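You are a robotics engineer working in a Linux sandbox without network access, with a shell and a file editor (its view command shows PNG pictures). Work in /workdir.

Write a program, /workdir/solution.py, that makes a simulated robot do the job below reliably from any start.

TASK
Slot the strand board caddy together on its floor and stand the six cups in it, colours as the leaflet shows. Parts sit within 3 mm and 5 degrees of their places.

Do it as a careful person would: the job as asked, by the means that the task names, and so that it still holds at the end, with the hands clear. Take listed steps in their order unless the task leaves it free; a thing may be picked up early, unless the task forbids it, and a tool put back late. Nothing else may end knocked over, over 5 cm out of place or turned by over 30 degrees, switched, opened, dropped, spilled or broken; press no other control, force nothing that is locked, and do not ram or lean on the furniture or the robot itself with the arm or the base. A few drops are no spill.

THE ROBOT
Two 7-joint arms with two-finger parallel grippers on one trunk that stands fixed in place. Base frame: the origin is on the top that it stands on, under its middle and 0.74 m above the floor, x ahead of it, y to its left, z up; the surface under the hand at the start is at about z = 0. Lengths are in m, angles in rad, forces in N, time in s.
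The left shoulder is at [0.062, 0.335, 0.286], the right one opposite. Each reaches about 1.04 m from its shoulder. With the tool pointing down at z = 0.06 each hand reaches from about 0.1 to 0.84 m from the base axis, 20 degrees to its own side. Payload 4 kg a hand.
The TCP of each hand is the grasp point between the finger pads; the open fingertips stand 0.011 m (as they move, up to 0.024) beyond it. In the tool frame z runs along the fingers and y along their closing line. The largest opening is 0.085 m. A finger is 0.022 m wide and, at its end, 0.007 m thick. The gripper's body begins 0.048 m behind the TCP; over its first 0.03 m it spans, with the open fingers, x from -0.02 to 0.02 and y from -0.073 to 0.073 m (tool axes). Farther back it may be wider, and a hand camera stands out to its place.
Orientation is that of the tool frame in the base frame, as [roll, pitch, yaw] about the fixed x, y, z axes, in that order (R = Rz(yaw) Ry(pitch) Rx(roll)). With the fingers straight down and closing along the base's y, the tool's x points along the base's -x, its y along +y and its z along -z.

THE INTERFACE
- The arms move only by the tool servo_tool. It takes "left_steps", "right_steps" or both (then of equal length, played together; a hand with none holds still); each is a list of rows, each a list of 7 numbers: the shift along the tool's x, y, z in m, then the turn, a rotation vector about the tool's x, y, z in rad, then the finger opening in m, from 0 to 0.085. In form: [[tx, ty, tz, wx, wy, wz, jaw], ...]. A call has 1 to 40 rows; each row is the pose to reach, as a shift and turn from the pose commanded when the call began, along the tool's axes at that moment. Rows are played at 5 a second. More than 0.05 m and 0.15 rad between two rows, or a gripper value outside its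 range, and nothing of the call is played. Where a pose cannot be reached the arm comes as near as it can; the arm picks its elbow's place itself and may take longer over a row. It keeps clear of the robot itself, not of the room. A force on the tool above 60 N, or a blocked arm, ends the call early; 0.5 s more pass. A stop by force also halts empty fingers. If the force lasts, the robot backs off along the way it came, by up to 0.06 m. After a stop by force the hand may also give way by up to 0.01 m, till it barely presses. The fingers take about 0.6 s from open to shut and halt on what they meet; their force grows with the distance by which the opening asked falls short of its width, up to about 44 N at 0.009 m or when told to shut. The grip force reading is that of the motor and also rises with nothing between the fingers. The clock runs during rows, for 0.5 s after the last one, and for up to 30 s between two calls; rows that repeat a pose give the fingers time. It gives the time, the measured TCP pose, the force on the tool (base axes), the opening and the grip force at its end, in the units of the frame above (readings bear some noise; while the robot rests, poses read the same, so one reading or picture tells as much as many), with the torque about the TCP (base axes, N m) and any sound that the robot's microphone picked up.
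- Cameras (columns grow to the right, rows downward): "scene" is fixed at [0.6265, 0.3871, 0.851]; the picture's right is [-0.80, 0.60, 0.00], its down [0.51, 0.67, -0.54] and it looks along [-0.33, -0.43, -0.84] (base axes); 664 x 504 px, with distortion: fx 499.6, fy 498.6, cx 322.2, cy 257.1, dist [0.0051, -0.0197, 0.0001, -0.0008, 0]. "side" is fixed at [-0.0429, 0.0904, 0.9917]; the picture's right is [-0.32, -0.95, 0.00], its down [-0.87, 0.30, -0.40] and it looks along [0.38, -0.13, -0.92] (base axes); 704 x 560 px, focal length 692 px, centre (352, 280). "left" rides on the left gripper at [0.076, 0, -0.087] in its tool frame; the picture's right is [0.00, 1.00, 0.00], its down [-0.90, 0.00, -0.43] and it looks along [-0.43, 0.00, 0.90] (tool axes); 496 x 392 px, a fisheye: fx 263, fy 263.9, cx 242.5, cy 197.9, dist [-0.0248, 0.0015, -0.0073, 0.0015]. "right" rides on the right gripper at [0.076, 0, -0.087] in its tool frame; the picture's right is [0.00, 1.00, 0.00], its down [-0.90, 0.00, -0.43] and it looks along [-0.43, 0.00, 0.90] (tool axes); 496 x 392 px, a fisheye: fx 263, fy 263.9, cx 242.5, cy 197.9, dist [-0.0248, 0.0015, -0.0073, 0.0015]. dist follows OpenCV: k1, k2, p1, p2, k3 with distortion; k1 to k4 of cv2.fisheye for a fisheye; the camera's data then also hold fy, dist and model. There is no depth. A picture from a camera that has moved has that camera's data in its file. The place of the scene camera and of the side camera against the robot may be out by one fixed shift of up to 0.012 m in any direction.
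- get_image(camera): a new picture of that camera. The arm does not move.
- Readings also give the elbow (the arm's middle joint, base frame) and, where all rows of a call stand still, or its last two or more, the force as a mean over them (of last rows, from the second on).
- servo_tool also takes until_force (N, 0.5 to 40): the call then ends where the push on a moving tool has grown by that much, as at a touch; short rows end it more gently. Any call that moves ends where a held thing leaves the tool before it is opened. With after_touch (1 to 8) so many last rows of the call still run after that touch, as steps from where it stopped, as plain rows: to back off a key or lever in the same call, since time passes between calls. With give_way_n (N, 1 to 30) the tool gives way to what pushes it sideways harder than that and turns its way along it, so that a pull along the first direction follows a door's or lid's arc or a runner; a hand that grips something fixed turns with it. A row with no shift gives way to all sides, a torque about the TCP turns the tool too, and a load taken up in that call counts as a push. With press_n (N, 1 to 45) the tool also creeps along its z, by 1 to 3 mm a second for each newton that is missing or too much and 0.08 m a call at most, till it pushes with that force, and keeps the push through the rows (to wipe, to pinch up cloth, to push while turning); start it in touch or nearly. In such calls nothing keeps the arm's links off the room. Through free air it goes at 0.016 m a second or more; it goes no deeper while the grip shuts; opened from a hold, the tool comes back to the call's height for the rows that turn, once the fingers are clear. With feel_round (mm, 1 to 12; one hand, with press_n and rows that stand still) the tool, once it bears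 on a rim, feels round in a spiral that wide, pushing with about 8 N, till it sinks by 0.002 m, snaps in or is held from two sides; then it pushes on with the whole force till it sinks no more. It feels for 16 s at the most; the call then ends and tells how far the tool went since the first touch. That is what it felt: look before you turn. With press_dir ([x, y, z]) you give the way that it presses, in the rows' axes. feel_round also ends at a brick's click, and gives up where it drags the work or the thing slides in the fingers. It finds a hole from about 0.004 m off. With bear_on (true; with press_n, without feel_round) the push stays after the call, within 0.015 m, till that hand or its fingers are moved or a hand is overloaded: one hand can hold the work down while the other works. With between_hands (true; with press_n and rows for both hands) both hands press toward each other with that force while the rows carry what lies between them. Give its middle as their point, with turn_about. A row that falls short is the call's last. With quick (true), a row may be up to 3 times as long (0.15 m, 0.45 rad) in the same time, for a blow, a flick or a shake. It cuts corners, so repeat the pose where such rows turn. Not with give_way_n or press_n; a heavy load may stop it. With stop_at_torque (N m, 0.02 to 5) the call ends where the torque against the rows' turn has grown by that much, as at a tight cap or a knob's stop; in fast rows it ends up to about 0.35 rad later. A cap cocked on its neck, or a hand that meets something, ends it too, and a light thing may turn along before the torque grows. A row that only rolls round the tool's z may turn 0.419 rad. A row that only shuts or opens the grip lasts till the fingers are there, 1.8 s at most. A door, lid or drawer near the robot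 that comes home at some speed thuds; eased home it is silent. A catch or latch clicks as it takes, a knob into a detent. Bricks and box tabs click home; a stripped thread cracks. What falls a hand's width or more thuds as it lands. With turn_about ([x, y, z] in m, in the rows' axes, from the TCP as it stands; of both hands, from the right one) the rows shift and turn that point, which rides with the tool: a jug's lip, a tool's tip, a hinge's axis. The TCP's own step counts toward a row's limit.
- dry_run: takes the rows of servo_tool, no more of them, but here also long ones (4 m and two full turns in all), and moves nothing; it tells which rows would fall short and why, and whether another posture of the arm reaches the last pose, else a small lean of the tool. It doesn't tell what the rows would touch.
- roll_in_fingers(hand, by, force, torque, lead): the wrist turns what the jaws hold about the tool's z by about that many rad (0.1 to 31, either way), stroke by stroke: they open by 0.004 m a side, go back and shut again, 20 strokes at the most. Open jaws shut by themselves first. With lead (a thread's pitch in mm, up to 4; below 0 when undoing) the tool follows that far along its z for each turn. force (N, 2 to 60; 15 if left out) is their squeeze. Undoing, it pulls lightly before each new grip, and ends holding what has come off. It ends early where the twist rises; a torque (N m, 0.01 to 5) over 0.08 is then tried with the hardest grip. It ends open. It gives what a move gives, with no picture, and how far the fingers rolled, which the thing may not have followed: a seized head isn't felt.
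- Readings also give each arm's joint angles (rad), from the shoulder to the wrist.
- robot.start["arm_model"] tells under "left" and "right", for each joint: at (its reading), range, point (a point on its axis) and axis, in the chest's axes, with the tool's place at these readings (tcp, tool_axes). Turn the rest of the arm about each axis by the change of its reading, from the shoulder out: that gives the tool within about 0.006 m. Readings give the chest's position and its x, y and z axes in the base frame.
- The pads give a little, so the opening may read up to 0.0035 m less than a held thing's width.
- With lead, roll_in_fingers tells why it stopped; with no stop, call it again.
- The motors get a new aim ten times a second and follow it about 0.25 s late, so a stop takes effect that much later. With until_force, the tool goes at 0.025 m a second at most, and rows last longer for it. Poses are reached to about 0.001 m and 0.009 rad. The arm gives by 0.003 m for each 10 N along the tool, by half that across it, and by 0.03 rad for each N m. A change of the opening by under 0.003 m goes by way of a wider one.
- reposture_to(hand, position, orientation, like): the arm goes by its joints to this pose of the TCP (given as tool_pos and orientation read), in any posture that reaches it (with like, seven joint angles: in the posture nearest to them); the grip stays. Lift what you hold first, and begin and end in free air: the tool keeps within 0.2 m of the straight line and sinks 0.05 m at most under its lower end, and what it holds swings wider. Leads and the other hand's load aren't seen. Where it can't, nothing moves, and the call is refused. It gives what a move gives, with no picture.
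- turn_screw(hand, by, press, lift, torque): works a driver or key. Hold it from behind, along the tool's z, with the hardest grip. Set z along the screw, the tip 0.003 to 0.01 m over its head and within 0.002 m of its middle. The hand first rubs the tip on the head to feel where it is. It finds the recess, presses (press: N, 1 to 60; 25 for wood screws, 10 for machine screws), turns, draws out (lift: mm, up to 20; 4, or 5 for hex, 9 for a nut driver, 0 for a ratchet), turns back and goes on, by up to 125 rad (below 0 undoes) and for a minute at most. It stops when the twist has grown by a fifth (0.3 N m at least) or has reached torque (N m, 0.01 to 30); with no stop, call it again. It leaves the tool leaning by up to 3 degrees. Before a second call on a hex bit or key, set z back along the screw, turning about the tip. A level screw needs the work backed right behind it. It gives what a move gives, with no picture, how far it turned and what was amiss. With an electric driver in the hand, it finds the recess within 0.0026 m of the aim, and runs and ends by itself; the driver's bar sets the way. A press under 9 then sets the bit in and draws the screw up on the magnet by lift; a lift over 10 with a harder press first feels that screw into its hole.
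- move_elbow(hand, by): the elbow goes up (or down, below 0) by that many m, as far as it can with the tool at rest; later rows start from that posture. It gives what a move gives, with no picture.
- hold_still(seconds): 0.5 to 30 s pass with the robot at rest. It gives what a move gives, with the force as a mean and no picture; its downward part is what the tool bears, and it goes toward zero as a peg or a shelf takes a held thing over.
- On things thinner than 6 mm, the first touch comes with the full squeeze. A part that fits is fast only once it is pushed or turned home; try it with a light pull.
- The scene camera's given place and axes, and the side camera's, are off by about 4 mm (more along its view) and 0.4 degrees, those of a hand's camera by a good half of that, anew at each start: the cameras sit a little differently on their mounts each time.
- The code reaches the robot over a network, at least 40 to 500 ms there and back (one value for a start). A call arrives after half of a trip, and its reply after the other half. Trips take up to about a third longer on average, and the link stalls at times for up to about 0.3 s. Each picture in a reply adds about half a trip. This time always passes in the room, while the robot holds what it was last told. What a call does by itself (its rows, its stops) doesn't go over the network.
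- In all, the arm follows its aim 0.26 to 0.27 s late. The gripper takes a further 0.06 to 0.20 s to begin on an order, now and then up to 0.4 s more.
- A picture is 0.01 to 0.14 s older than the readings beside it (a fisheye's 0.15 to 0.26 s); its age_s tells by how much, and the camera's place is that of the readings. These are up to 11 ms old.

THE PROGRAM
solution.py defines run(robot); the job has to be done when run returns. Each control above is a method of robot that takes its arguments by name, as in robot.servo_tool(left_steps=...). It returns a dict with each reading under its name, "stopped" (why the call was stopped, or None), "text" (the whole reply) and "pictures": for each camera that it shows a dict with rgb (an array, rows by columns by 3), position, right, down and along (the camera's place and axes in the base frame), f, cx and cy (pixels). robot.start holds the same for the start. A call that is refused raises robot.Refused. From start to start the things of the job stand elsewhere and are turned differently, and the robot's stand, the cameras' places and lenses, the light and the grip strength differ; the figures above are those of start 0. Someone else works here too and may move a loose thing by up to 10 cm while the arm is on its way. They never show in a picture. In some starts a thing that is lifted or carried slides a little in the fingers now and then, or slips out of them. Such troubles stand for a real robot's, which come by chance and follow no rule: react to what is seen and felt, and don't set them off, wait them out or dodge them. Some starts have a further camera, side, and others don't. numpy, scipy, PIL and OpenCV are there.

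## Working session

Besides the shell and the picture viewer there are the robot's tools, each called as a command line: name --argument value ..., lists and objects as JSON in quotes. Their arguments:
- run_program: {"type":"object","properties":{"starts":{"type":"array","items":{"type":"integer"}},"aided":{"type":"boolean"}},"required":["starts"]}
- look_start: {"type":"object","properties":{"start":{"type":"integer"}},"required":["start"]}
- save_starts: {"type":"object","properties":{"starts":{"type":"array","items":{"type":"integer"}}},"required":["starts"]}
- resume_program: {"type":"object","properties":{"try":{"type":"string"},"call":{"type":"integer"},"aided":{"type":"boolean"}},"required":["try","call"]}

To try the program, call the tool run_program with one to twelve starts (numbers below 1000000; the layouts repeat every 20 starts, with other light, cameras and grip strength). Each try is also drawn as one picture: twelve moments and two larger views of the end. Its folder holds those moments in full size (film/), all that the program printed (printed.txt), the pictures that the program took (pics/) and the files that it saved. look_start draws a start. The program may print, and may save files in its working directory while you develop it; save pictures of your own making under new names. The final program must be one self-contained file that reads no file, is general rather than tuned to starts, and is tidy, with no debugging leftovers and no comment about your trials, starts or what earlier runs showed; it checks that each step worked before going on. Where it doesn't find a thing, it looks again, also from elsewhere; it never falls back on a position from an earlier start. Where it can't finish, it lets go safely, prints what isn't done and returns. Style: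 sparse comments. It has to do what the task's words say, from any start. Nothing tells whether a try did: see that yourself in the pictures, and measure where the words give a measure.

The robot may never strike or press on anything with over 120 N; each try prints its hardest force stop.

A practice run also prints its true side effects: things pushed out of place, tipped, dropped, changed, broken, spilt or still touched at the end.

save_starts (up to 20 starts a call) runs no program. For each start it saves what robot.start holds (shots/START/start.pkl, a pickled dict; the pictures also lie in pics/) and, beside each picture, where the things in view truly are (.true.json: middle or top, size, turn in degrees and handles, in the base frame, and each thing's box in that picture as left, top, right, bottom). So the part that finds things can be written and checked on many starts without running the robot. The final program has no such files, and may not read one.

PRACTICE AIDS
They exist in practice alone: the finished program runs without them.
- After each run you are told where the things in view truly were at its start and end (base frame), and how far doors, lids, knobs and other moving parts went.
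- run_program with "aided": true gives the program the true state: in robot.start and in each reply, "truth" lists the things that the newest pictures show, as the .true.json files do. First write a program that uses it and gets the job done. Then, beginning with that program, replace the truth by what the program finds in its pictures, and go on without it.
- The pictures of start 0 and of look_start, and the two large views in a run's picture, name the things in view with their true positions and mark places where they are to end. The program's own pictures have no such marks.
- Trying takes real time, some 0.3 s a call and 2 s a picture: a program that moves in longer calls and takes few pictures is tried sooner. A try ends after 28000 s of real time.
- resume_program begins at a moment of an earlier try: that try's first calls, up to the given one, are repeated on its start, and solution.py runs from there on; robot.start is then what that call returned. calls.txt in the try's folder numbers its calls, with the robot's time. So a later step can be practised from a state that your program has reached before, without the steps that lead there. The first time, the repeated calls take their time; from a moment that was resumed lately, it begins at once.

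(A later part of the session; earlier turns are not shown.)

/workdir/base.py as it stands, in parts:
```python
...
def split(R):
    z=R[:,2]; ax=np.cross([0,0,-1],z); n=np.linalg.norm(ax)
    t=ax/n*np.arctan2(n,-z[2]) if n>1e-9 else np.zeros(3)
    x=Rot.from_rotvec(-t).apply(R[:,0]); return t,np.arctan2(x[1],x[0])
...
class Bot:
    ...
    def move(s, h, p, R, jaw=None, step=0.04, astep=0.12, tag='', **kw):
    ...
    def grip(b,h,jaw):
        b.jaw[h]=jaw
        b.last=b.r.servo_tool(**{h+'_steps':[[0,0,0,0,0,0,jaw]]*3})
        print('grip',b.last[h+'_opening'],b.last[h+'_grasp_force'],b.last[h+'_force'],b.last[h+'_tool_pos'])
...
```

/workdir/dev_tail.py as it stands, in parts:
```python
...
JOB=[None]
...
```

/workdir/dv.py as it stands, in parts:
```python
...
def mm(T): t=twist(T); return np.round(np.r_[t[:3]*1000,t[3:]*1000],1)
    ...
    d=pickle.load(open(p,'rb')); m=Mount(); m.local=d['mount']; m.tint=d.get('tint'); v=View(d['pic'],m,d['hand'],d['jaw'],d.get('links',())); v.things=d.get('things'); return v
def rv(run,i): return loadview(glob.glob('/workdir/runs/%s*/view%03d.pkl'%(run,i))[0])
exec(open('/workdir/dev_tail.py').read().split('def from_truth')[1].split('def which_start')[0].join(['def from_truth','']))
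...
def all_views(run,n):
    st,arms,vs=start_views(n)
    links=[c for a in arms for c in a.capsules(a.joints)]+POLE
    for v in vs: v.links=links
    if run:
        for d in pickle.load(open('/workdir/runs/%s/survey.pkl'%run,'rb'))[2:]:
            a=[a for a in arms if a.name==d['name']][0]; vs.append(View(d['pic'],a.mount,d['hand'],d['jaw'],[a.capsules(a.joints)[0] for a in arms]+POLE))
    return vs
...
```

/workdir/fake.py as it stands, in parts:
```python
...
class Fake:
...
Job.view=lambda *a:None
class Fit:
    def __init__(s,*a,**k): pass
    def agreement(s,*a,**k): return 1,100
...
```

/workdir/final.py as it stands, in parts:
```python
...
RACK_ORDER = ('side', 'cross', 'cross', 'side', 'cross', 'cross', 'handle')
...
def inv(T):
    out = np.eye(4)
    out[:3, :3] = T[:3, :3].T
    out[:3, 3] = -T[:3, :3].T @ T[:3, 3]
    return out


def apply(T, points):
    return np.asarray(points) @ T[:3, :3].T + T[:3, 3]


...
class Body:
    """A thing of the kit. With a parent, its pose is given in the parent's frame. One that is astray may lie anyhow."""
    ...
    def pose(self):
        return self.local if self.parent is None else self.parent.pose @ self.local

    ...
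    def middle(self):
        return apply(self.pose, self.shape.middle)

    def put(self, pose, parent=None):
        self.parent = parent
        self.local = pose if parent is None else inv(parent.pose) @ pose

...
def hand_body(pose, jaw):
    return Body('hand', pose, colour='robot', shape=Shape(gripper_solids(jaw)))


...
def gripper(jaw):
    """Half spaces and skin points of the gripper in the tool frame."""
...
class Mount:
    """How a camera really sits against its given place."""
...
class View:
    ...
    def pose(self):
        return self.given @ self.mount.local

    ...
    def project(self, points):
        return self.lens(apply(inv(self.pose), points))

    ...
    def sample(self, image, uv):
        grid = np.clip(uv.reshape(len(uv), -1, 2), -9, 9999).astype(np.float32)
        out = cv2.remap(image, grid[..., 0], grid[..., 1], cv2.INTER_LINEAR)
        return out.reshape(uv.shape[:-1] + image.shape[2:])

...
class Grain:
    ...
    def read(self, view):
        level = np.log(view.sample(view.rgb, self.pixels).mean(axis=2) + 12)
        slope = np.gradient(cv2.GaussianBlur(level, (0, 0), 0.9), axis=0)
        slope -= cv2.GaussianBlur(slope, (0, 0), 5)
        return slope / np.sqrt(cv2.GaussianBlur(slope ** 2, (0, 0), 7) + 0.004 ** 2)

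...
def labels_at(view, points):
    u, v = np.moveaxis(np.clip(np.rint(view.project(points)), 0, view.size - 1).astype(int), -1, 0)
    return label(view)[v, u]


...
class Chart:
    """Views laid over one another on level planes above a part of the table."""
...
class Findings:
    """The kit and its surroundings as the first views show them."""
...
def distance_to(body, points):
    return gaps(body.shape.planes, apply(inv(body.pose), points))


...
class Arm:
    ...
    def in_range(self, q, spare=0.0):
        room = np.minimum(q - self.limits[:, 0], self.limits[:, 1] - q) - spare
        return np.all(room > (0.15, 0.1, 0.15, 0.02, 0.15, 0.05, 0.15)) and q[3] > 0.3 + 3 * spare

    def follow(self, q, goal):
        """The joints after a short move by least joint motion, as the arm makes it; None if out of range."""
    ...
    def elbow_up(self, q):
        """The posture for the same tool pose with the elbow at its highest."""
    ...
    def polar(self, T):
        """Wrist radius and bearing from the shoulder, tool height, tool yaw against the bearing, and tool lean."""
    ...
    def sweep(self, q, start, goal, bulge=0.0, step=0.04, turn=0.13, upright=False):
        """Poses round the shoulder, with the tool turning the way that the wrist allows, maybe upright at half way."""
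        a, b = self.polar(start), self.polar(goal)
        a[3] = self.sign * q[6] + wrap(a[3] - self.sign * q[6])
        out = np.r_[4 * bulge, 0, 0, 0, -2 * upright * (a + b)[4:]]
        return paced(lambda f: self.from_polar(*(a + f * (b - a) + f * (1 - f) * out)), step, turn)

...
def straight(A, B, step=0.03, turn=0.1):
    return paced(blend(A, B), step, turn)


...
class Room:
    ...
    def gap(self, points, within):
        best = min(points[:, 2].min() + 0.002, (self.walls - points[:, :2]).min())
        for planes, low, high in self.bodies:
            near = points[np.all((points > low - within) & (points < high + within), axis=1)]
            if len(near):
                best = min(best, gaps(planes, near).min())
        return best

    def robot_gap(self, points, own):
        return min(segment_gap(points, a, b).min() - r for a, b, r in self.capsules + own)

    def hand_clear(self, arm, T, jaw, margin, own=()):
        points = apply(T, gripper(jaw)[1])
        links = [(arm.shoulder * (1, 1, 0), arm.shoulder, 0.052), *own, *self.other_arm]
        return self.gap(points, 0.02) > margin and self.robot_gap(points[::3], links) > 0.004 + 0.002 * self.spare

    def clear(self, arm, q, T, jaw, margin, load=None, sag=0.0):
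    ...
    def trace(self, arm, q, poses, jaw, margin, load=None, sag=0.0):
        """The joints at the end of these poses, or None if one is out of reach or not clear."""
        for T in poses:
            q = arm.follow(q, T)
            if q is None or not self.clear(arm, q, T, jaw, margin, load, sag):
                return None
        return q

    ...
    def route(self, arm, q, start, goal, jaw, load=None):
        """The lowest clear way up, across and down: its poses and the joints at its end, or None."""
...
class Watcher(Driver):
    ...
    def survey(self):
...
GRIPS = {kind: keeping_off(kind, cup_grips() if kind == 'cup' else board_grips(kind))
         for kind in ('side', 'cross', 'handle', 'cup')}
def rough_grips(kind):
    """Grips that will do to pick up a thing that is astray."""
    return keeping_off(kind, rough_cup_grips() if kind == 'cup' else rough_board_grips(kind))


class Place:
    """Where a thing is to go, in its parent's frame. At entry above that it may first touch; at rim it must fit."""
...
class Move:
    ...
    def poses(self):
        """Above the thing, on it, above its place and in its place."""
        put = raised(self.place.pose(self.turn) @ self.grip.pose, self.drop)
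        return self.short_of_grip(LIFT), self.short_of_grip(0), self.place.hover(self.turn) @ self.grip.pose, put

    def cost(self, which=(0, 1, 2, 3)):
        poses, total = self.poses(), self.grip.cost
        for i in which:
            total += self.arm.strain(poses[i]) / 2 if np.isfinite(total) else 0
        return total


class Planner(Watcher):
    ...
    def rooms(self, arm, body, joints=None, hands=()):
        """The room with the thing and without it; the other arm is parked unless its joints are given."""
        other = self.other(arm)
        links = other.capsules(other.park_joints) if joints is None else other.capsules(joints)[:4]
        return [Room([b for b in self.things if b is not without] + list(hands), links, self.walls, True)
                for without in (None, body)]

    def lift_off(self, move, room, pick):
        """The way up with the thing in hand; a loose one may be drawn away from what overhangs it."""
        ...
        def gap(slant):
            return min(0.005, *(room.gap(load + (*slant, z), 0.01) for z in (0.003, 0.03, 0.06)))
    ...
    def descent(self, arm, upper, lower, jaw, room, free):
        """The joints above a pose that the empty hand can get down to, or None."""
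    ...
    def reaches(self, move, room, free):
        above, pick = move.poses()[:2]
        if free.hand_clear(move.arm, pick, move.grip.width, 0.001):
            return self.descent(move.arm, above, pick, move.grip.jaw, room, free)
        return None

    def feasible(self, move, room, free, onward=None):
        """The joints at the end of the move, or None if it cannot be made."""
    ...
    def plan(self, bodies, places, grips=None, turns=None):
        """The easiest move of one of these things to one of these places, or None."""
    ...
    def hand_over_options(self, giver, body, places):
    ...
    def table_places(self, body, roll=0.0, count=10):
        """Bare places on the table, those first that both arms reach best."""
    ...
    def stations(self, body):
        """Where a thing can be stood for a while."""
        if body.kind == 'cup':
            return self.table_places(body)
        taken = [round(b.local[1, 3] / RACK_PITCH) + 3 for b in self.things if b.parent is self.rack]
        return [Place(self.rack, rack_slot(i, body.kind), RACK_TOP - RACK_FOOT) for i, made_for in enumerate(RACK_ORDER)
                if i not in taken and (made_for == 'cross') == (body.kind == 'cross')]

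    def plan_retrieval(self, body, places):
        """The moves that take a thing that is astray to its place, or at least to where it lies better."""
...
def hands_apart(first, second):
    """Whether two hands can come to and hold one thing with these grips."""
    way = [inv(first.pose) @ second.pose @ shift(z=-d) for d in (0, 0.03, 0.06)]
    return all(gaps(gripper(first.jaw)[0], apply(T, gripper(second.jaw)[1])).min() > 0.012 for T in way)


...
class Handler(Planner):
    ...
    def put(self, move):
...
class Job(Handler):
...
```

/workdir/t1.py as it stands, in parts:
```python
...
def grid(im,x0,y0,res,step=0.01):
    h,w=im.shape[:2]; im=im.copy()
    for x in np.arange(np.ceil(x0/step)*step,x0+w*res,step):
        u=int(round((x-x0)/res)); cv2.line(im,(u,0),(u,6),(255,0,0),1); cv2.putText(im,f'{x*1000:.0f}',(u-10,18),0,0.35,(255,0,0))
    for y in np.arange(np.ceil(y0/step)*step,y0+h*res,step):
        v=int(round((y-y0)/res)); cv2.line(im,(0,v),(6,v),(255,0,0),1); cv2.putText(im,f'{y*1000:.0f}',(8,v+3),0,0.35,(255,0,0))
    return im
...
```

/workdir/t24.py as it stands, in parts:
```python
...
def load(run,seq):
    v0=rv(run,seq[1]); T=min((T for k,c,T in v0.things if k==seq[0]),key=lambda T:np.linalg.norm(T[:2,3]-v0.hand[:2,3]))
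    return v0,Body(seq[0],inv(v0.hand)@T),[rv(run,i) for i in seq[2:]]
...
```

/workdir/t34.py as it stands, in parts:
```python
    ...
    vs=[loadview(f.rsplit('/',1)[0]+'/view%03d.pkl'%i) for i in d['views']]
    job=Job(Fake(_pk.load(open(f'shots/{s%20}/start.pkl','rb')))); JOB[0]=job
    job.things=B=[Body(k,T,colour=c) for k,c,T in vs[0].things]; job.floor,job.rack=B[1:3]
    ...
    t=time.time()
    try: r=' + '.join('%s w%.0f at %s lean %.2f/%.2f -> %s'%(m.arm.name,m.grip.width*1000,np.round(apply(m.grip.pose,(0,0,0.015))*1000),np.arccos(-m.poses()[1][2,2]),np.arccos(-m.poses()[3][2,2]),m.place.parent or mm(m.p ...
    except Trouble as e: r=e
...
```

View /workdir/runs/035_start269/film.png

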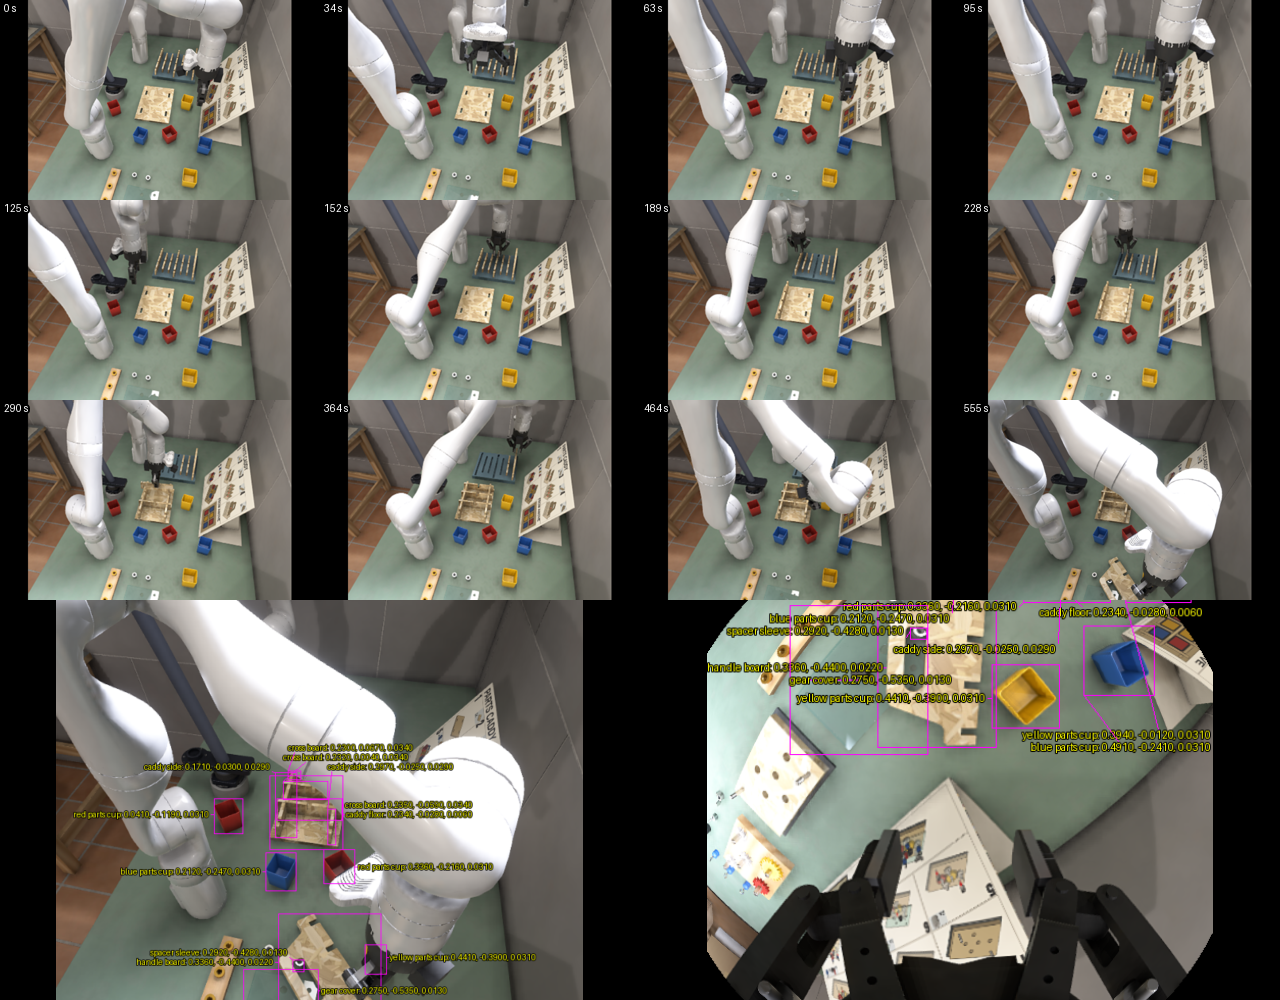

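```bash
cd /workdir && sed -n 105,115p runs/035_start269/log.txt | cut -c1-250; awk '$2>455 && $2<520' runs/035_start269/calls.txt | tr '\n' ';' | cut -c1-900; echo; grep -n "== left handle" -A24 runs/035_start272/log.txt | cut -c1-200 | grep -v "look#\|keep#\|guess" | head -12; ls runs/035_start269 runs/035_start272 | grep -v "^fit\|^view" | tr '\n' ' '; grep -n "LOG" src/f_watch.py | cut -c1-220
```

```text
407 == right handle board [  103.     18.8    22.      0.   2221.4 -2221.4] to [  401.2  -136.7   257.6   271.2 -1012.1 -2443.5] w 0.044
407 == left handle board [   0.     0.   108.3 3141.6    0.     0. ] to [  298.8   285.9     6.     -0.     -0.  -1577.7] w 0.009
446 look#56 handle board [-0.3 -0.4  0.1 -5.4 -0.7  4.2] sd [0.06 0.23 0.05 2.54 0.79 2.46] ag 0.82 755
454 down err [ 0.3  0.3  0.1 -2.9  2.2 -2.3] aim [ 0.  0. -0.] F [ 0.2 -0.5 -0.3] M [-0.01 -0.02  0.  ] op 55.2 
455 shut err [ 0.2  0.4 -0.2 -2.8  2.3  4.7] aim [ 0.  0. -0.] F [ 0.3 -0.  -0.3] M [0.   0.02 0.01] op 43.7 
459 lifted err [-0.4  0.4 -0.1 -4.8 -1.7  4.8] aim [0. 0. 0.] F [0.2 0.7 1. ] M [-0.06 -0.1   0.02] op 43.7 
481 look#59 handle board [ -1.4  -1.8  -0.5  17.1 -12.7 -35.9] sd [ 1.99  1.92  2.61 14.38 27.08 15.81] ag 0.04 12
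491 look#62 handle board [ -2.5  -2.5  -2.    6.9   7.8 -38.7] sd [ 2.01  1.09  2.73 13.44 31.85 12.18] ag 0.04 11
491 NOTE recover the left hand cannot take the handle board over
513    cup h 2.3 [0.6 0.  0.6]
518 TROUBLE the handle board lies where no hand can take it None
162 455.3 s servo_tool;163 458.7 s servo_tool;164 463.7 s servo_tool;165 467.8 s servo_tool;166 473.7 s servo_tool;167 475.7 s servo_tool;168 476.0 s get_image;169 478.3 s servo_tool;170 478.6 s get_image;171 480.9 s servo_tool;172 481.1 s get_image;173 483.2 s servo_tool;174 485.3 s servo_tool;175 485.6 s get_image;176 488.2 s servo_tool;177 488.5 s get_image;178 490.6 s servo_tool;179 490.9 s get_image;180 493.8 s servo_tool;181 499.7 s servo_tool;182 503.8 s servo_tool;183 510.5 s servo_tool;184 513.3 s servo_tool;185 515.2 s servo_tool;186 518.2 s servo_tool;

85:326 == left handle board [   0.     0.   108.3 3141.6    0.     0. ] to [  147.9    84.6     6.      0.      0.  -1308.6] w 0.009
88-339 down err [-0.2 -0.7 -1.  -1.6  0.  -0.9] aim [ 0.  0. -0.] F [-0.5  0.8 -0.3] M [-0.01  0.03  0.  ] op 22.6 
89-341 shut err [-0.2 -0.7 -1.  -0.4  2.  -0.9] aim [ 0.  0. -0.] F [ 0.3 -0.6  0.5] M [-0.02 -0.05  0.01] op 8.5 
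91-344 lifted err [-1.6 -0.4 -1.9 -1.6  0.  -0.9] aim [0. 0. 0.] F [-1.3 -1.   0.3] M [-0.01 -0.01  0.01] op 8.5 
92-349 NOTE dropped handle board 10 11 [147.7  85.7 161.3] now [148.6  85.5 163.5] 
93-351 NOTE recover the handle board slipped out of the left hand
107-376 NOTE found handle board 1.61 [107.  65.  19.] [-0.93 -0.25 -0.25] spot [205.  84.  30.]
108-376 TROUBLE the handle board lies where no hand can take it None
109-CHECKPOINT tNone t 376.1
runs/035_start269: calls.txt film film.png log.txt pics printed.txt solution.py survey.pkl  runs/035_start272: calls.txt film film.png log.txt pics printed.txt solution.py survey.pkl 33:            LOG('survey', views, found)
53:            LOG('calibrate', arm, views, fit)
73:        self.last_fit = fit  # LOG
80:        LOG('look', None, view, self.last_fit)
91:            LOG('say', 'refind', str(root), mm(inv(was) @ best), best_score)
123:            for view in itertools.chain(*pairs): LOG('keep', view, 'fallen')
129:            LOG('say', 'NOTE found', str(body), '%.2f' % score, np.round(body.middle * 1000), body.pose[:3, 2].round(2), 'spot', np.round(spot * 1000))
142:        LOG('look', arm, views, fit)
154:                LOG('say', 'amiss', str(root), share, sight)
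174:        LOG('held', body, was, match)
181:        LOG('look', arm, view, fit)
```

View /workdir/runs/035_start272/film.png

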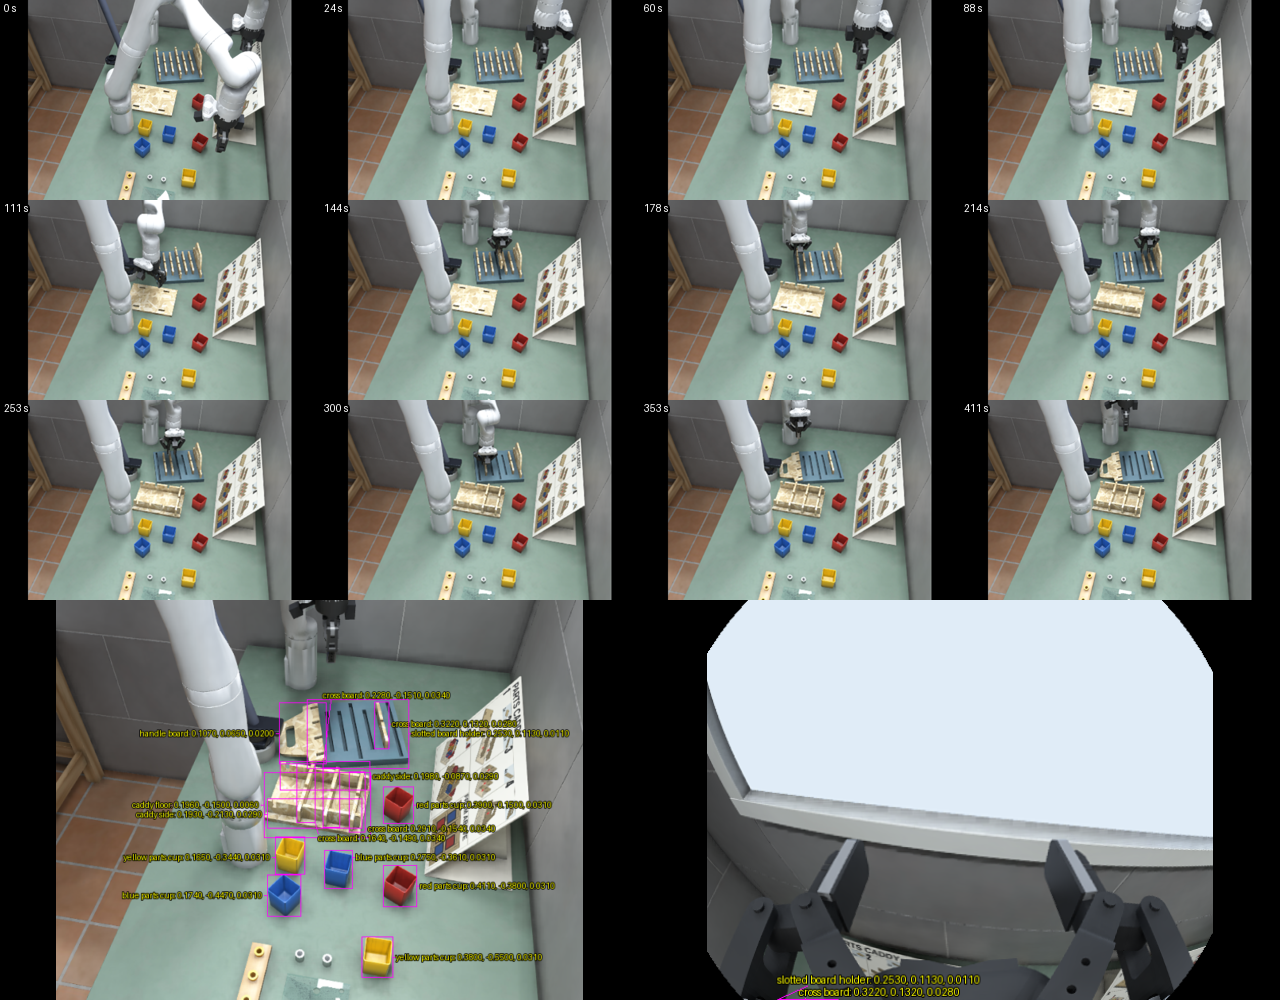

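```bash
cd /workdir && python - <<'E'
import cv2,numpy as np
ims=[cv2.resize(cv2.imread('runs/035_start269/fit%03d.jpg'%n),(620,490)) for n in (56,57,58,59)]
cv2.imwrite('v/a.png',np.vstack([np.hstack(ims[:2]),np.hstack(ims[2:])]))
E
```

```text
(no output)
```

View /workdir/v/a.png

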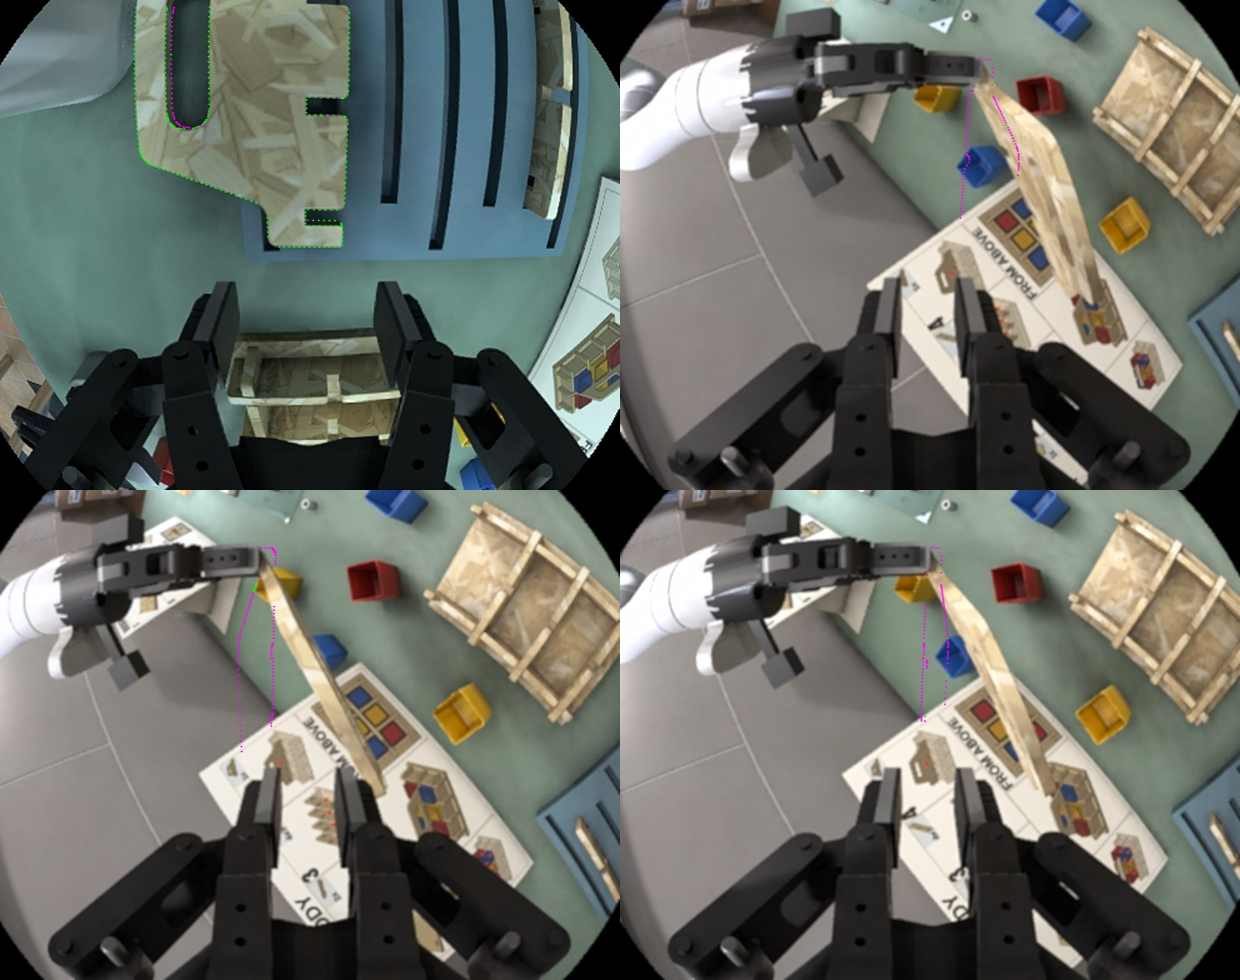

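```bash
cd /workdir && sed -n '/^def loadview/,/^def rv/p' dv.py; cat > t60.py <<'E'
# offline: a job in the state of a saved view of a run
exec(open('fake.py').read().split('class Fit:')[0])
import pickle
def LOG(*a): pass
def survey_views(run):
    out=[]; mounts={}
    for d in _pk.load(open(run+'/survey.pkl','rb')):
        key=(d['pic']['rgb'].shape, None if d['tint'] is None else tuple(np.round(d['tint'],5)))
        out.append(View(d['pic'],mounts.setdefault(key,Mount()),d['hand'],d['jaw'],d['links']))
    return out
def job_at(run,n):
    s=int(run.split('start')[1])
    job=Job(Fake(_pk.load(open(f'shots/{s%20}/start.pkl','rb')))); JOB[0]=job
    for a in job.arms: a.joints,a.aim,a.pose=a.park_joints,a.parked,a.parked
    job.things=B=[Body(k,T,colour=c) for k,c,T in _pk.load(open(run+'/view%03d.pkl'%n,'rb'))['things']]; job.floor,job.rack=B[1:3]
    job.found=Findings(survey_views(run)); job.walls=job.found.table
    for b in B[3:]:
        if b.kind in RACK_ORDER:
            if b.pose[2,2]<0.95: b.astray=True
            else: b.put(b.pose,job.floor if np.linalg.norm(b.pose[:2,3]-job.floor.pose[:2,3])<0.11 else job.rack)
    return job
def show(moves): return ' + '.join('%s w%.0f at %s lean %.2f/%.2f -> %s'%(m.arm.name,m.grip.width*1000,np.round(apply(m.grip.pose,(0,0,0.015))*1000),np.arccos(-m.poses()[1][2,2]),np.arccos(-m.poses()[3][2,2]),m.place.parent or mm(m.place.local)[:3]) for m in moves)
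E
cat > t61.py <<'E'
exec(open('t60.py').read())
ims=[]
for run in sys.argv[1:]:
    vs=survey_views(run); ch=Chart(vs); f=Findings(vs)
    pts=np.dstack([ch.grid,np.zeros(ch.grid.shape[:2])])
    best=np.zeros(pts.shape); cnt=np.zeros(pts.shape[:2])+1e-6
    for v in vs:
        ok=labels_at(v,pts)>0; best+=v.sample(v.rgb,v.project(pts))*ok[...,None]; cnt+=ok
    a=np.uint8(best/cnt[...,None])[...,::-1]; b=a.copy(); b[f.clearance==0]=(b[f.clearance==0]*0.4+np.array([0,0,150])).astype(np.uint8)
    ims+=[cv2.resize(x[40:400,20:235],None,fx=1.5,fy=1.5)[::-1] for x in (a,b)]
cv2.imwrite('v/a.png',np.hstack(ims))
E
OMP_NUM_THREADS=1 python t61.py runs/035_start269 runs/035_start272; ls runs/035_start269/view* | tail -1; ls runs/035_start272/view* | tail -1
```

```text
def loadview(p):
    d=pickle.load(open(p,'rb')); m=Mount(); m.local=d['mount']; m.tint=d.get('tint'); v=View(d['pic'],m,d['hand'],d['jaw'],d.get('links',())); v.things=d.get('things'); return v
def rv(run,i): return loadview(glob.glob('/workdir/runs/%s*/view%03d.pkl'%(run,i))[0])
runs/035_start269/view065.pkl
runs/035_start272/view059.pkl
```

View /workdir/v/a.png

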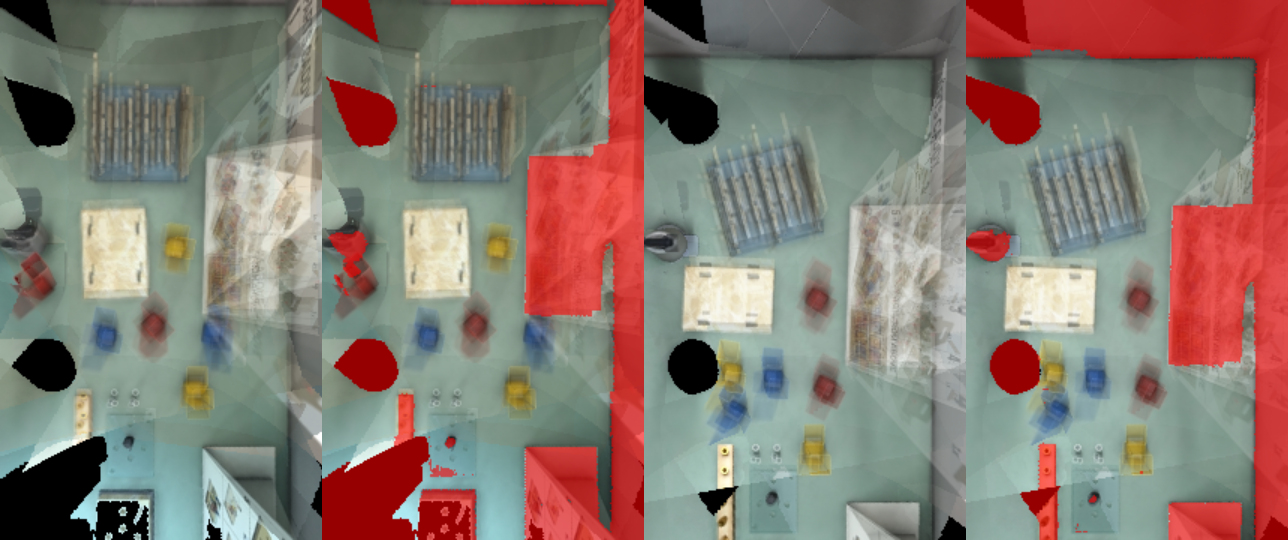

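```bash
cd /workdir && cat > t62.py <<'E'
exec(open('t60.py').read())
run,n=sys.argv[1],int(sys.argv[2])
job=job_at(run,n); body=[b for b in job.things if b.astray][0]; print(body,mm(body.pose),body.middle.round(3))
import collections
for arm in job.arms:
    room,free=job.rooms(arm,body); c=collections.Counter(); ok=[]
    for g in rough_grips(body.kind):
        m=Move(arm,body,g,Place(None,np.eye(4)),0); above,pick=m.poses()[:2]
        if not np.isfinite(m.cost((0,1))): c['strain']+=1; continue
        pts=apply(pick,gripper(g.jaw)[1])
        if not free.hand_clear(arm,pick,g.jaw,0.002):
            who=[str(b) for b in job.things if b is not body and distance_to(b,pts).min()<0.002]+['table']*int(pts[:,2].min()<0)
            c['hit '+','.join(who)]+=1; continue
        if job.reaches(m,room,free) is None: c['no way']+=1; continue
        ok.append(m)
    print(arm.name,dict(c))
    for m in ok: print('   ok w%.0f'%(m.grip.width*1000),np.round(apply(m.grip.pose,(0,0,0.015))*1000),'lean %.2f'%np.arccos(-m.poses()[1][2,2]),'cost %.1f'%m.cost((0,1)),'mates',sum(hands_apart(m.grip,g) for g in GRIPS[body.kind]))
print('places',[len(job.table_places(body,r)) for r in (0,np.pi/2)])
E
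export OMP_NUM_THREADS=1; python t62.py runs/035_start272 59 | cut -c1-330 | head -30; python t62.py runs/035_start269 65 | cut -c1-330| head -30
```

```text
handle board [  162.9    80.4    34.3  1526.9 -1170.4  -904.8] [0.107 0.065 0.019]
left {'hit foot,table': 8, 'hit foot': 19, 'strain': 212, 'no way': 1, 'hit rack,table': 27, 'hit rack,cross board,table': 35, 'hit floor,rack,side board,cross board,table': 2, 'hit rack,cross board,cross board,table': 1, 'hit rack,side board,cross board,table': 2, 'hit floor,rack,cross board,side board,cross board,table': 3}
   ok w44 [-104.    0.   22.] lean 0.39 cost 3.0 mates 28
   ok w44 [-102.    7.   22.] lean 0.39 cost 3.4 mates 28
   ok w44 [103.  -3.  22.] lean 0.25 cost 1.6 mates 28
   ok w44 [103.   4.  22.] lean 0.25 cost 2.1 mates 28
   ok w44 [102.   0.  22.] lean 0.39 cost 2.7 mates 28
   ok w44 [104.   7.  22.] lean 0.39 cost 3.2 mates 28
right {'strain': 232, 'hit foot,table': 4, 'hit foot': 19, 'hit table': 1, 'hit ': 2, 'no way': 3, 'hit rack,cross board,table': 17, 'hit rack,table': 3, 'hit floor,rack,side board,cross board,table': 2, 'hit rack,cross board,cross board,table': 1, 'hit rack,side board,cross board,table': 2, 'hit floor,rack,cross board,cross boa
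   ok w20 [-27.  10. 110.] lean 0.39 cost 1.7 mates 0
   ok w74 [-11.  -6.  37.] lean 0.39 cost 1.1 mates 0
   ok w74 [-13.   0.  37.] lean 0.39 cost 1.6 mates 0
   ok w44 [-103.   -3.   22.] lean 0.25 cost 2.0 mates 28
   ok w44 [-103.    4.   22.] lean 0.25 cost 2.5 mates 28
   ok w44 [-104.    0.   22.] lean 0.39 cost 2.7 mates 28
   ok w44 [-102.    7.   22.] lean 0.39 cost 3.2 mates 28
   ok w44 [103.  -3.  22.] lean 0.25 cost 1.7 mates 28
   ok w44 [103.   4.  22.] lean 0.25 cost 2.2 mates 28
places [7, 7]
handle board [ 370.8 -406.     4.5 1490.3 -585.5 -585.5] [ 0.33  -0.45   0.005]
left {'strain': 269, 'hit table': 7, 'hit blue cup,table': 14, 'hit red cup,blue cup,table': 10, 'hit floor,red cup,blue cup,table': 2, 'hit yellow cup,blue cup,table': 1, 'hit red cup,table': 9, 'hit yellow cup,table': 2}
   ok w44 [-104.    7.   22.] lean 0.30 cost 3.2 mates 28
   ok w44 [-104.    7.   22.] lean 0.30 cost 3.8 mates 28
right {'hit table': 54, 'no way': 1, 'strain': 188, 'hit yellow cup,table': 15, 'hit yellow cup': 3, 'hit blue cup,table': 12, 'hit red cup,blue cup,table': 10, 'hit floor,red cup,blue cup,table': 2, 'hit yellow cup,blue cup,table': 5, 'hit red cup,table': 11, 'hit red cup,yellow cup,blue cup,table': 1}
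   ok w20 [-23.  10. 110.] lean 0.30 cost 1.7 mates 0
   ok w20 [ 25.   7. 110.] lean 0.00 cost 0.6 mates 0
   ok w20 [ 27.  10. 110.] lean 0.30 cost 1.7 mates 0
   ok w74 [-14.  -3.  37.] lean 0.00 cost 0.6 mates 0
   ok w74 [-15.   0.  37.] lean 0.30 cost 1.6 mates 0
   ok w74 [-14.  -3.  37.] lean 0.00 cost 1.6 mates 0
   ok w74 [-15.   0.  37.] lean 0.30 cost 3.0 mates 0
   ok w44 [-102.    7.   22.] lean 0.30 cost 3.2 mates 28
   ok w44 [-102.    7.   22.] lean 0.30 cost 4.2 mates 28
   ok w44 [103.   4.  22.] lean 0.00 cost 2.1 mates 28
   ok w44 [102.   7.  22.] lean 0.30 cost 3.2 mates 28
   ok w44 [104.   7.  22.] lean 0.30 cost 3.2 mates 28
   ok w44 [103.   4.  22.] lean 0.00 cost 3.4 mates 28
   ok w44 [102.   7.  22.] lean 0.30 cost 4.1 mates 28
places [8, 8]
```

```bash
cd /workdir && cat > t63.py <<'E'
exec(open('t60.py').read())
import collections
run,n=sys.argv[1],int(sys.argv[2])
job=job_at(run,n); body=[b for b in job.things if b.astray][0]
places=job.stations(body); print([mm(p.local)[:3] for p in places])
job.known={}; was=body.local
options=[o for giver in job.arms for o in job.hand_over_options(giver, body, places[:1]+places) if np.isfinite(o[0])]
print(len(options),collections.Counter(o[1].arm.name for o in options))
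def why(job,move,room,free,onward=None):
    arm, jaw, onward = move.arm, move.grip.jaw, onward or free
    _, pick, hover, put = move.poses()
    if not free.hand_clear(arm, pick, jaw, 0.002): return 'pick'
    if not onward.hand_clear(arm, put, jaw, 0.002): return 'put'
    if job.descent(arm, hover, put, jaw, onward, onward) is None: return 'descent'
    if (q := job.reaches(move, room, free)) is None: return 'reach'
    lifted = job.lift_off(move, onward, pick)[-1]
    q = onward.trace(arm, q, [lifted], jaw, 0.002)
    if q is None: return 'lift'
    load = apply(inv(move.grip.pose), move.body.shape.skin)
    way = onward.route(arm, arm.elbow_up(q), lifted, hover, jaw, load)
    if not way: return 'route'
    return 'end' if onward.trace(arm, way[1], straight(hover, put), jaw, 0.002) is None else 'ok'
c=collections.Counter()
for _, first, second, rooms, onward in sorted(options, key=lambda option: option[0]):
    w=why(job,first,*rooms)
    if w=='ok':
        joints=job.feasible(first,*rooms)
        body.local = first.place.pose(0)
        hand = hand_body(body.local @ first.grip.pose, first.grip.width)
        w='2 '+why(job,second,*job.rooms(second.arm, body, joints, [hand]), onward); body.local=was
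    c[first.arm.name+' '+w]+=1
print(c)
for roll in (0,np.pi/2,-np.pi/2):
    spots=job.table_places(body,roll); m=job.plan([body],spots[:5],rough_grips(body.kind)); print(roll,[mm(s.local)[:2].tolist() for s in spots],m and show([m]))
E
export OMP_NUM_THREADS=1; python t63.py runs/035_start272 59 | cut -c1-330 | head -30 & python t63.py runs/035_start269 65 | cut -c1-330| head -30; wait
```

```text
[array([   0., -108.,    6.]), array([0., 0., 6.]), array([  0., 108.,   6.])]
108 Counter({'right': 84, 'left': 24})
Counter({'right 2 ok': 36, 'right 2 reach': 22, 'right descent': 22, 'left 2 ok': 15, 'left descent': 5, 'right route': 4, 'left route': 4})
0 [[330.0, -450.0], [270.0, 510.0], [330.0, 510.0], [540.0, 420.0], [390.0, 510.0], [480.0, 480.0], [450.0, 540.0], [510.0, 540.0]] right w20 at [ 27.  10. 110.] lean 0.30/1.57 -> [ 330. -450.    0.]
1.5707963267948966 [[330.0, -450.0], [270.0, 510.0], [330.0, 510.0], [540.0, 420.0], [390.0, 510.0], [480.0, 480.0], [450.0, 540.0], [510.0, 540.0]] right w20 at [ 25.   7. 110.] lean 0.00/0.00 -> [ 330. -450.    0.]
-1.5707963267948966 [[330.0, -450.0], [270.0, 510.0], [330.0, 510.0], [540.0, 420.0], [390.0, 510.0], [480.0, 480.0], [450.0, 540.0], [510.0, 540.0]] None
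[array([   0., -108.,    6.]), array([0., 0., 6.]), array([  0., 108.,   6.])]
144 Counter({'left': 72, 'right': 72})
Counter({'left route': 70, 'right route': 63, 'right descent': 8, 'left descent': 2, 'right put': 1})
0 [[450.0, 270.0], [300.0, 360.0], [510.0, 270.0], [360.0, 360.0], [420.0, 360.0], [480.0, 360.0], [540.0, -510.0]] None
1.5707963267948966 [[450.0, 270.0], [300.0, 360.0], [510.0, 270.0], [360.0, 360.0], [420.0, 360.0], [480.0, 360.0], [540.0, -510.0]] None
-1.5707963267948966 [[450.0, 270.0], [300.0, 360.0], [510.0, 270.0], [360.0, 360.0], [420.0, 360.0], [480.0, 360.0], [540.0, -510.0]] None
```

```bash
cd /workdir && cat > t64.py <<'E'
exec(open('t60.py').read())
job=job_at('runs/035_start269',65); body=[b for b in job.things if b.astray][0]
d=_pk.load(open('runs/035_start269/view065.pkl','rb')); R=job.arms[1]; T=d['hand']
print(mm(T),R.polar(T).round(2),[np.round(b,2).tolist() for a,b,r in d['links'][-3:]])
q=R.ready_joints
for P in R.sweep(q,R.ready,T):
    q2=R.follow(q,P)
    if q2 is None: print('out at',mm(P),q.round(2)); break
    q=R.elbow_up(q2)
print(q.round(2),R.in_range(q),R.in_range(q,0.06))
R.joints,R.aim,R.pose=q,T,T; job.active=R
try: print(show(job.plan_retrieval(body,job.stations(body)[:1])))
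except Trouble as e: print(e)
room,free=job.rooms(R,body); print(room.clear(R,q,T,0.055,-0.002),room.route(R,q,T,R.ready,0.055) is not None, job.room(R).route(R,q,T,R.ready,0.055) is not None, job.walls)
job=job_at('runs/035_start272',59); body=[b for b in job.things if b.astray][0]
room,free=job.rooms(job.arms[0],body); load=apply(body.pose,body.shape.skin)
for s in ((0,0),(0.012,0),(0,0.012),(0.03,0),(0.025,0.025),(0,0.03)):
    print(s,[(round(free.gap(load+(*s,z),0.03)*1000),round(free.robot_gap(load+(*s,z),[])*1000)) for z in (0.013,0.04,0.075,0.1,0.13,0.16)])
E
OMP_NUM_THREADS=1 python t64.py
```

```text
[ 431.4 -492.6   86.8 1144.1 2925.2   -3. ] [ 0.41 -0.41  0.09  2.81  0.   -0.  ] [[0.06, -0.33, 0.29], [0.24, -0.47, 0.64], [0.43, -0.49, 0.4]]
[-0.38  0.54  0.05  1.96 -0.04  0.65  2.85] True False
the handle board lies where no hand can take it
False True True [0.691 0.643]
(0, 0) [(3, 77), (3, 58), (-2, 41), (-10, 39), (20, 47), (162, 55)]
(0.012, 0) [(8, 85), (13, 67), (-1, 52), (-1, 51), (20, 58), (162, 66)]
(0, 0.012) [(5, 79), (5, 60), (-2, 44), (-6, 43), (20, 50), (162, 58)]
(0.03, 0) [(4, 97), (26, 82), (12, 69), (12, 68), (20, 75), (162, 83)]
(0.025, 0.025) [(4, 99), (25, 83), (14, 71), (14, 70), (20, 76), (162, 85)]
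(0, 0.03) [(8, 83), (9, 65), (1, 50), (1, 49), (20, 56), (162, 63)]
```

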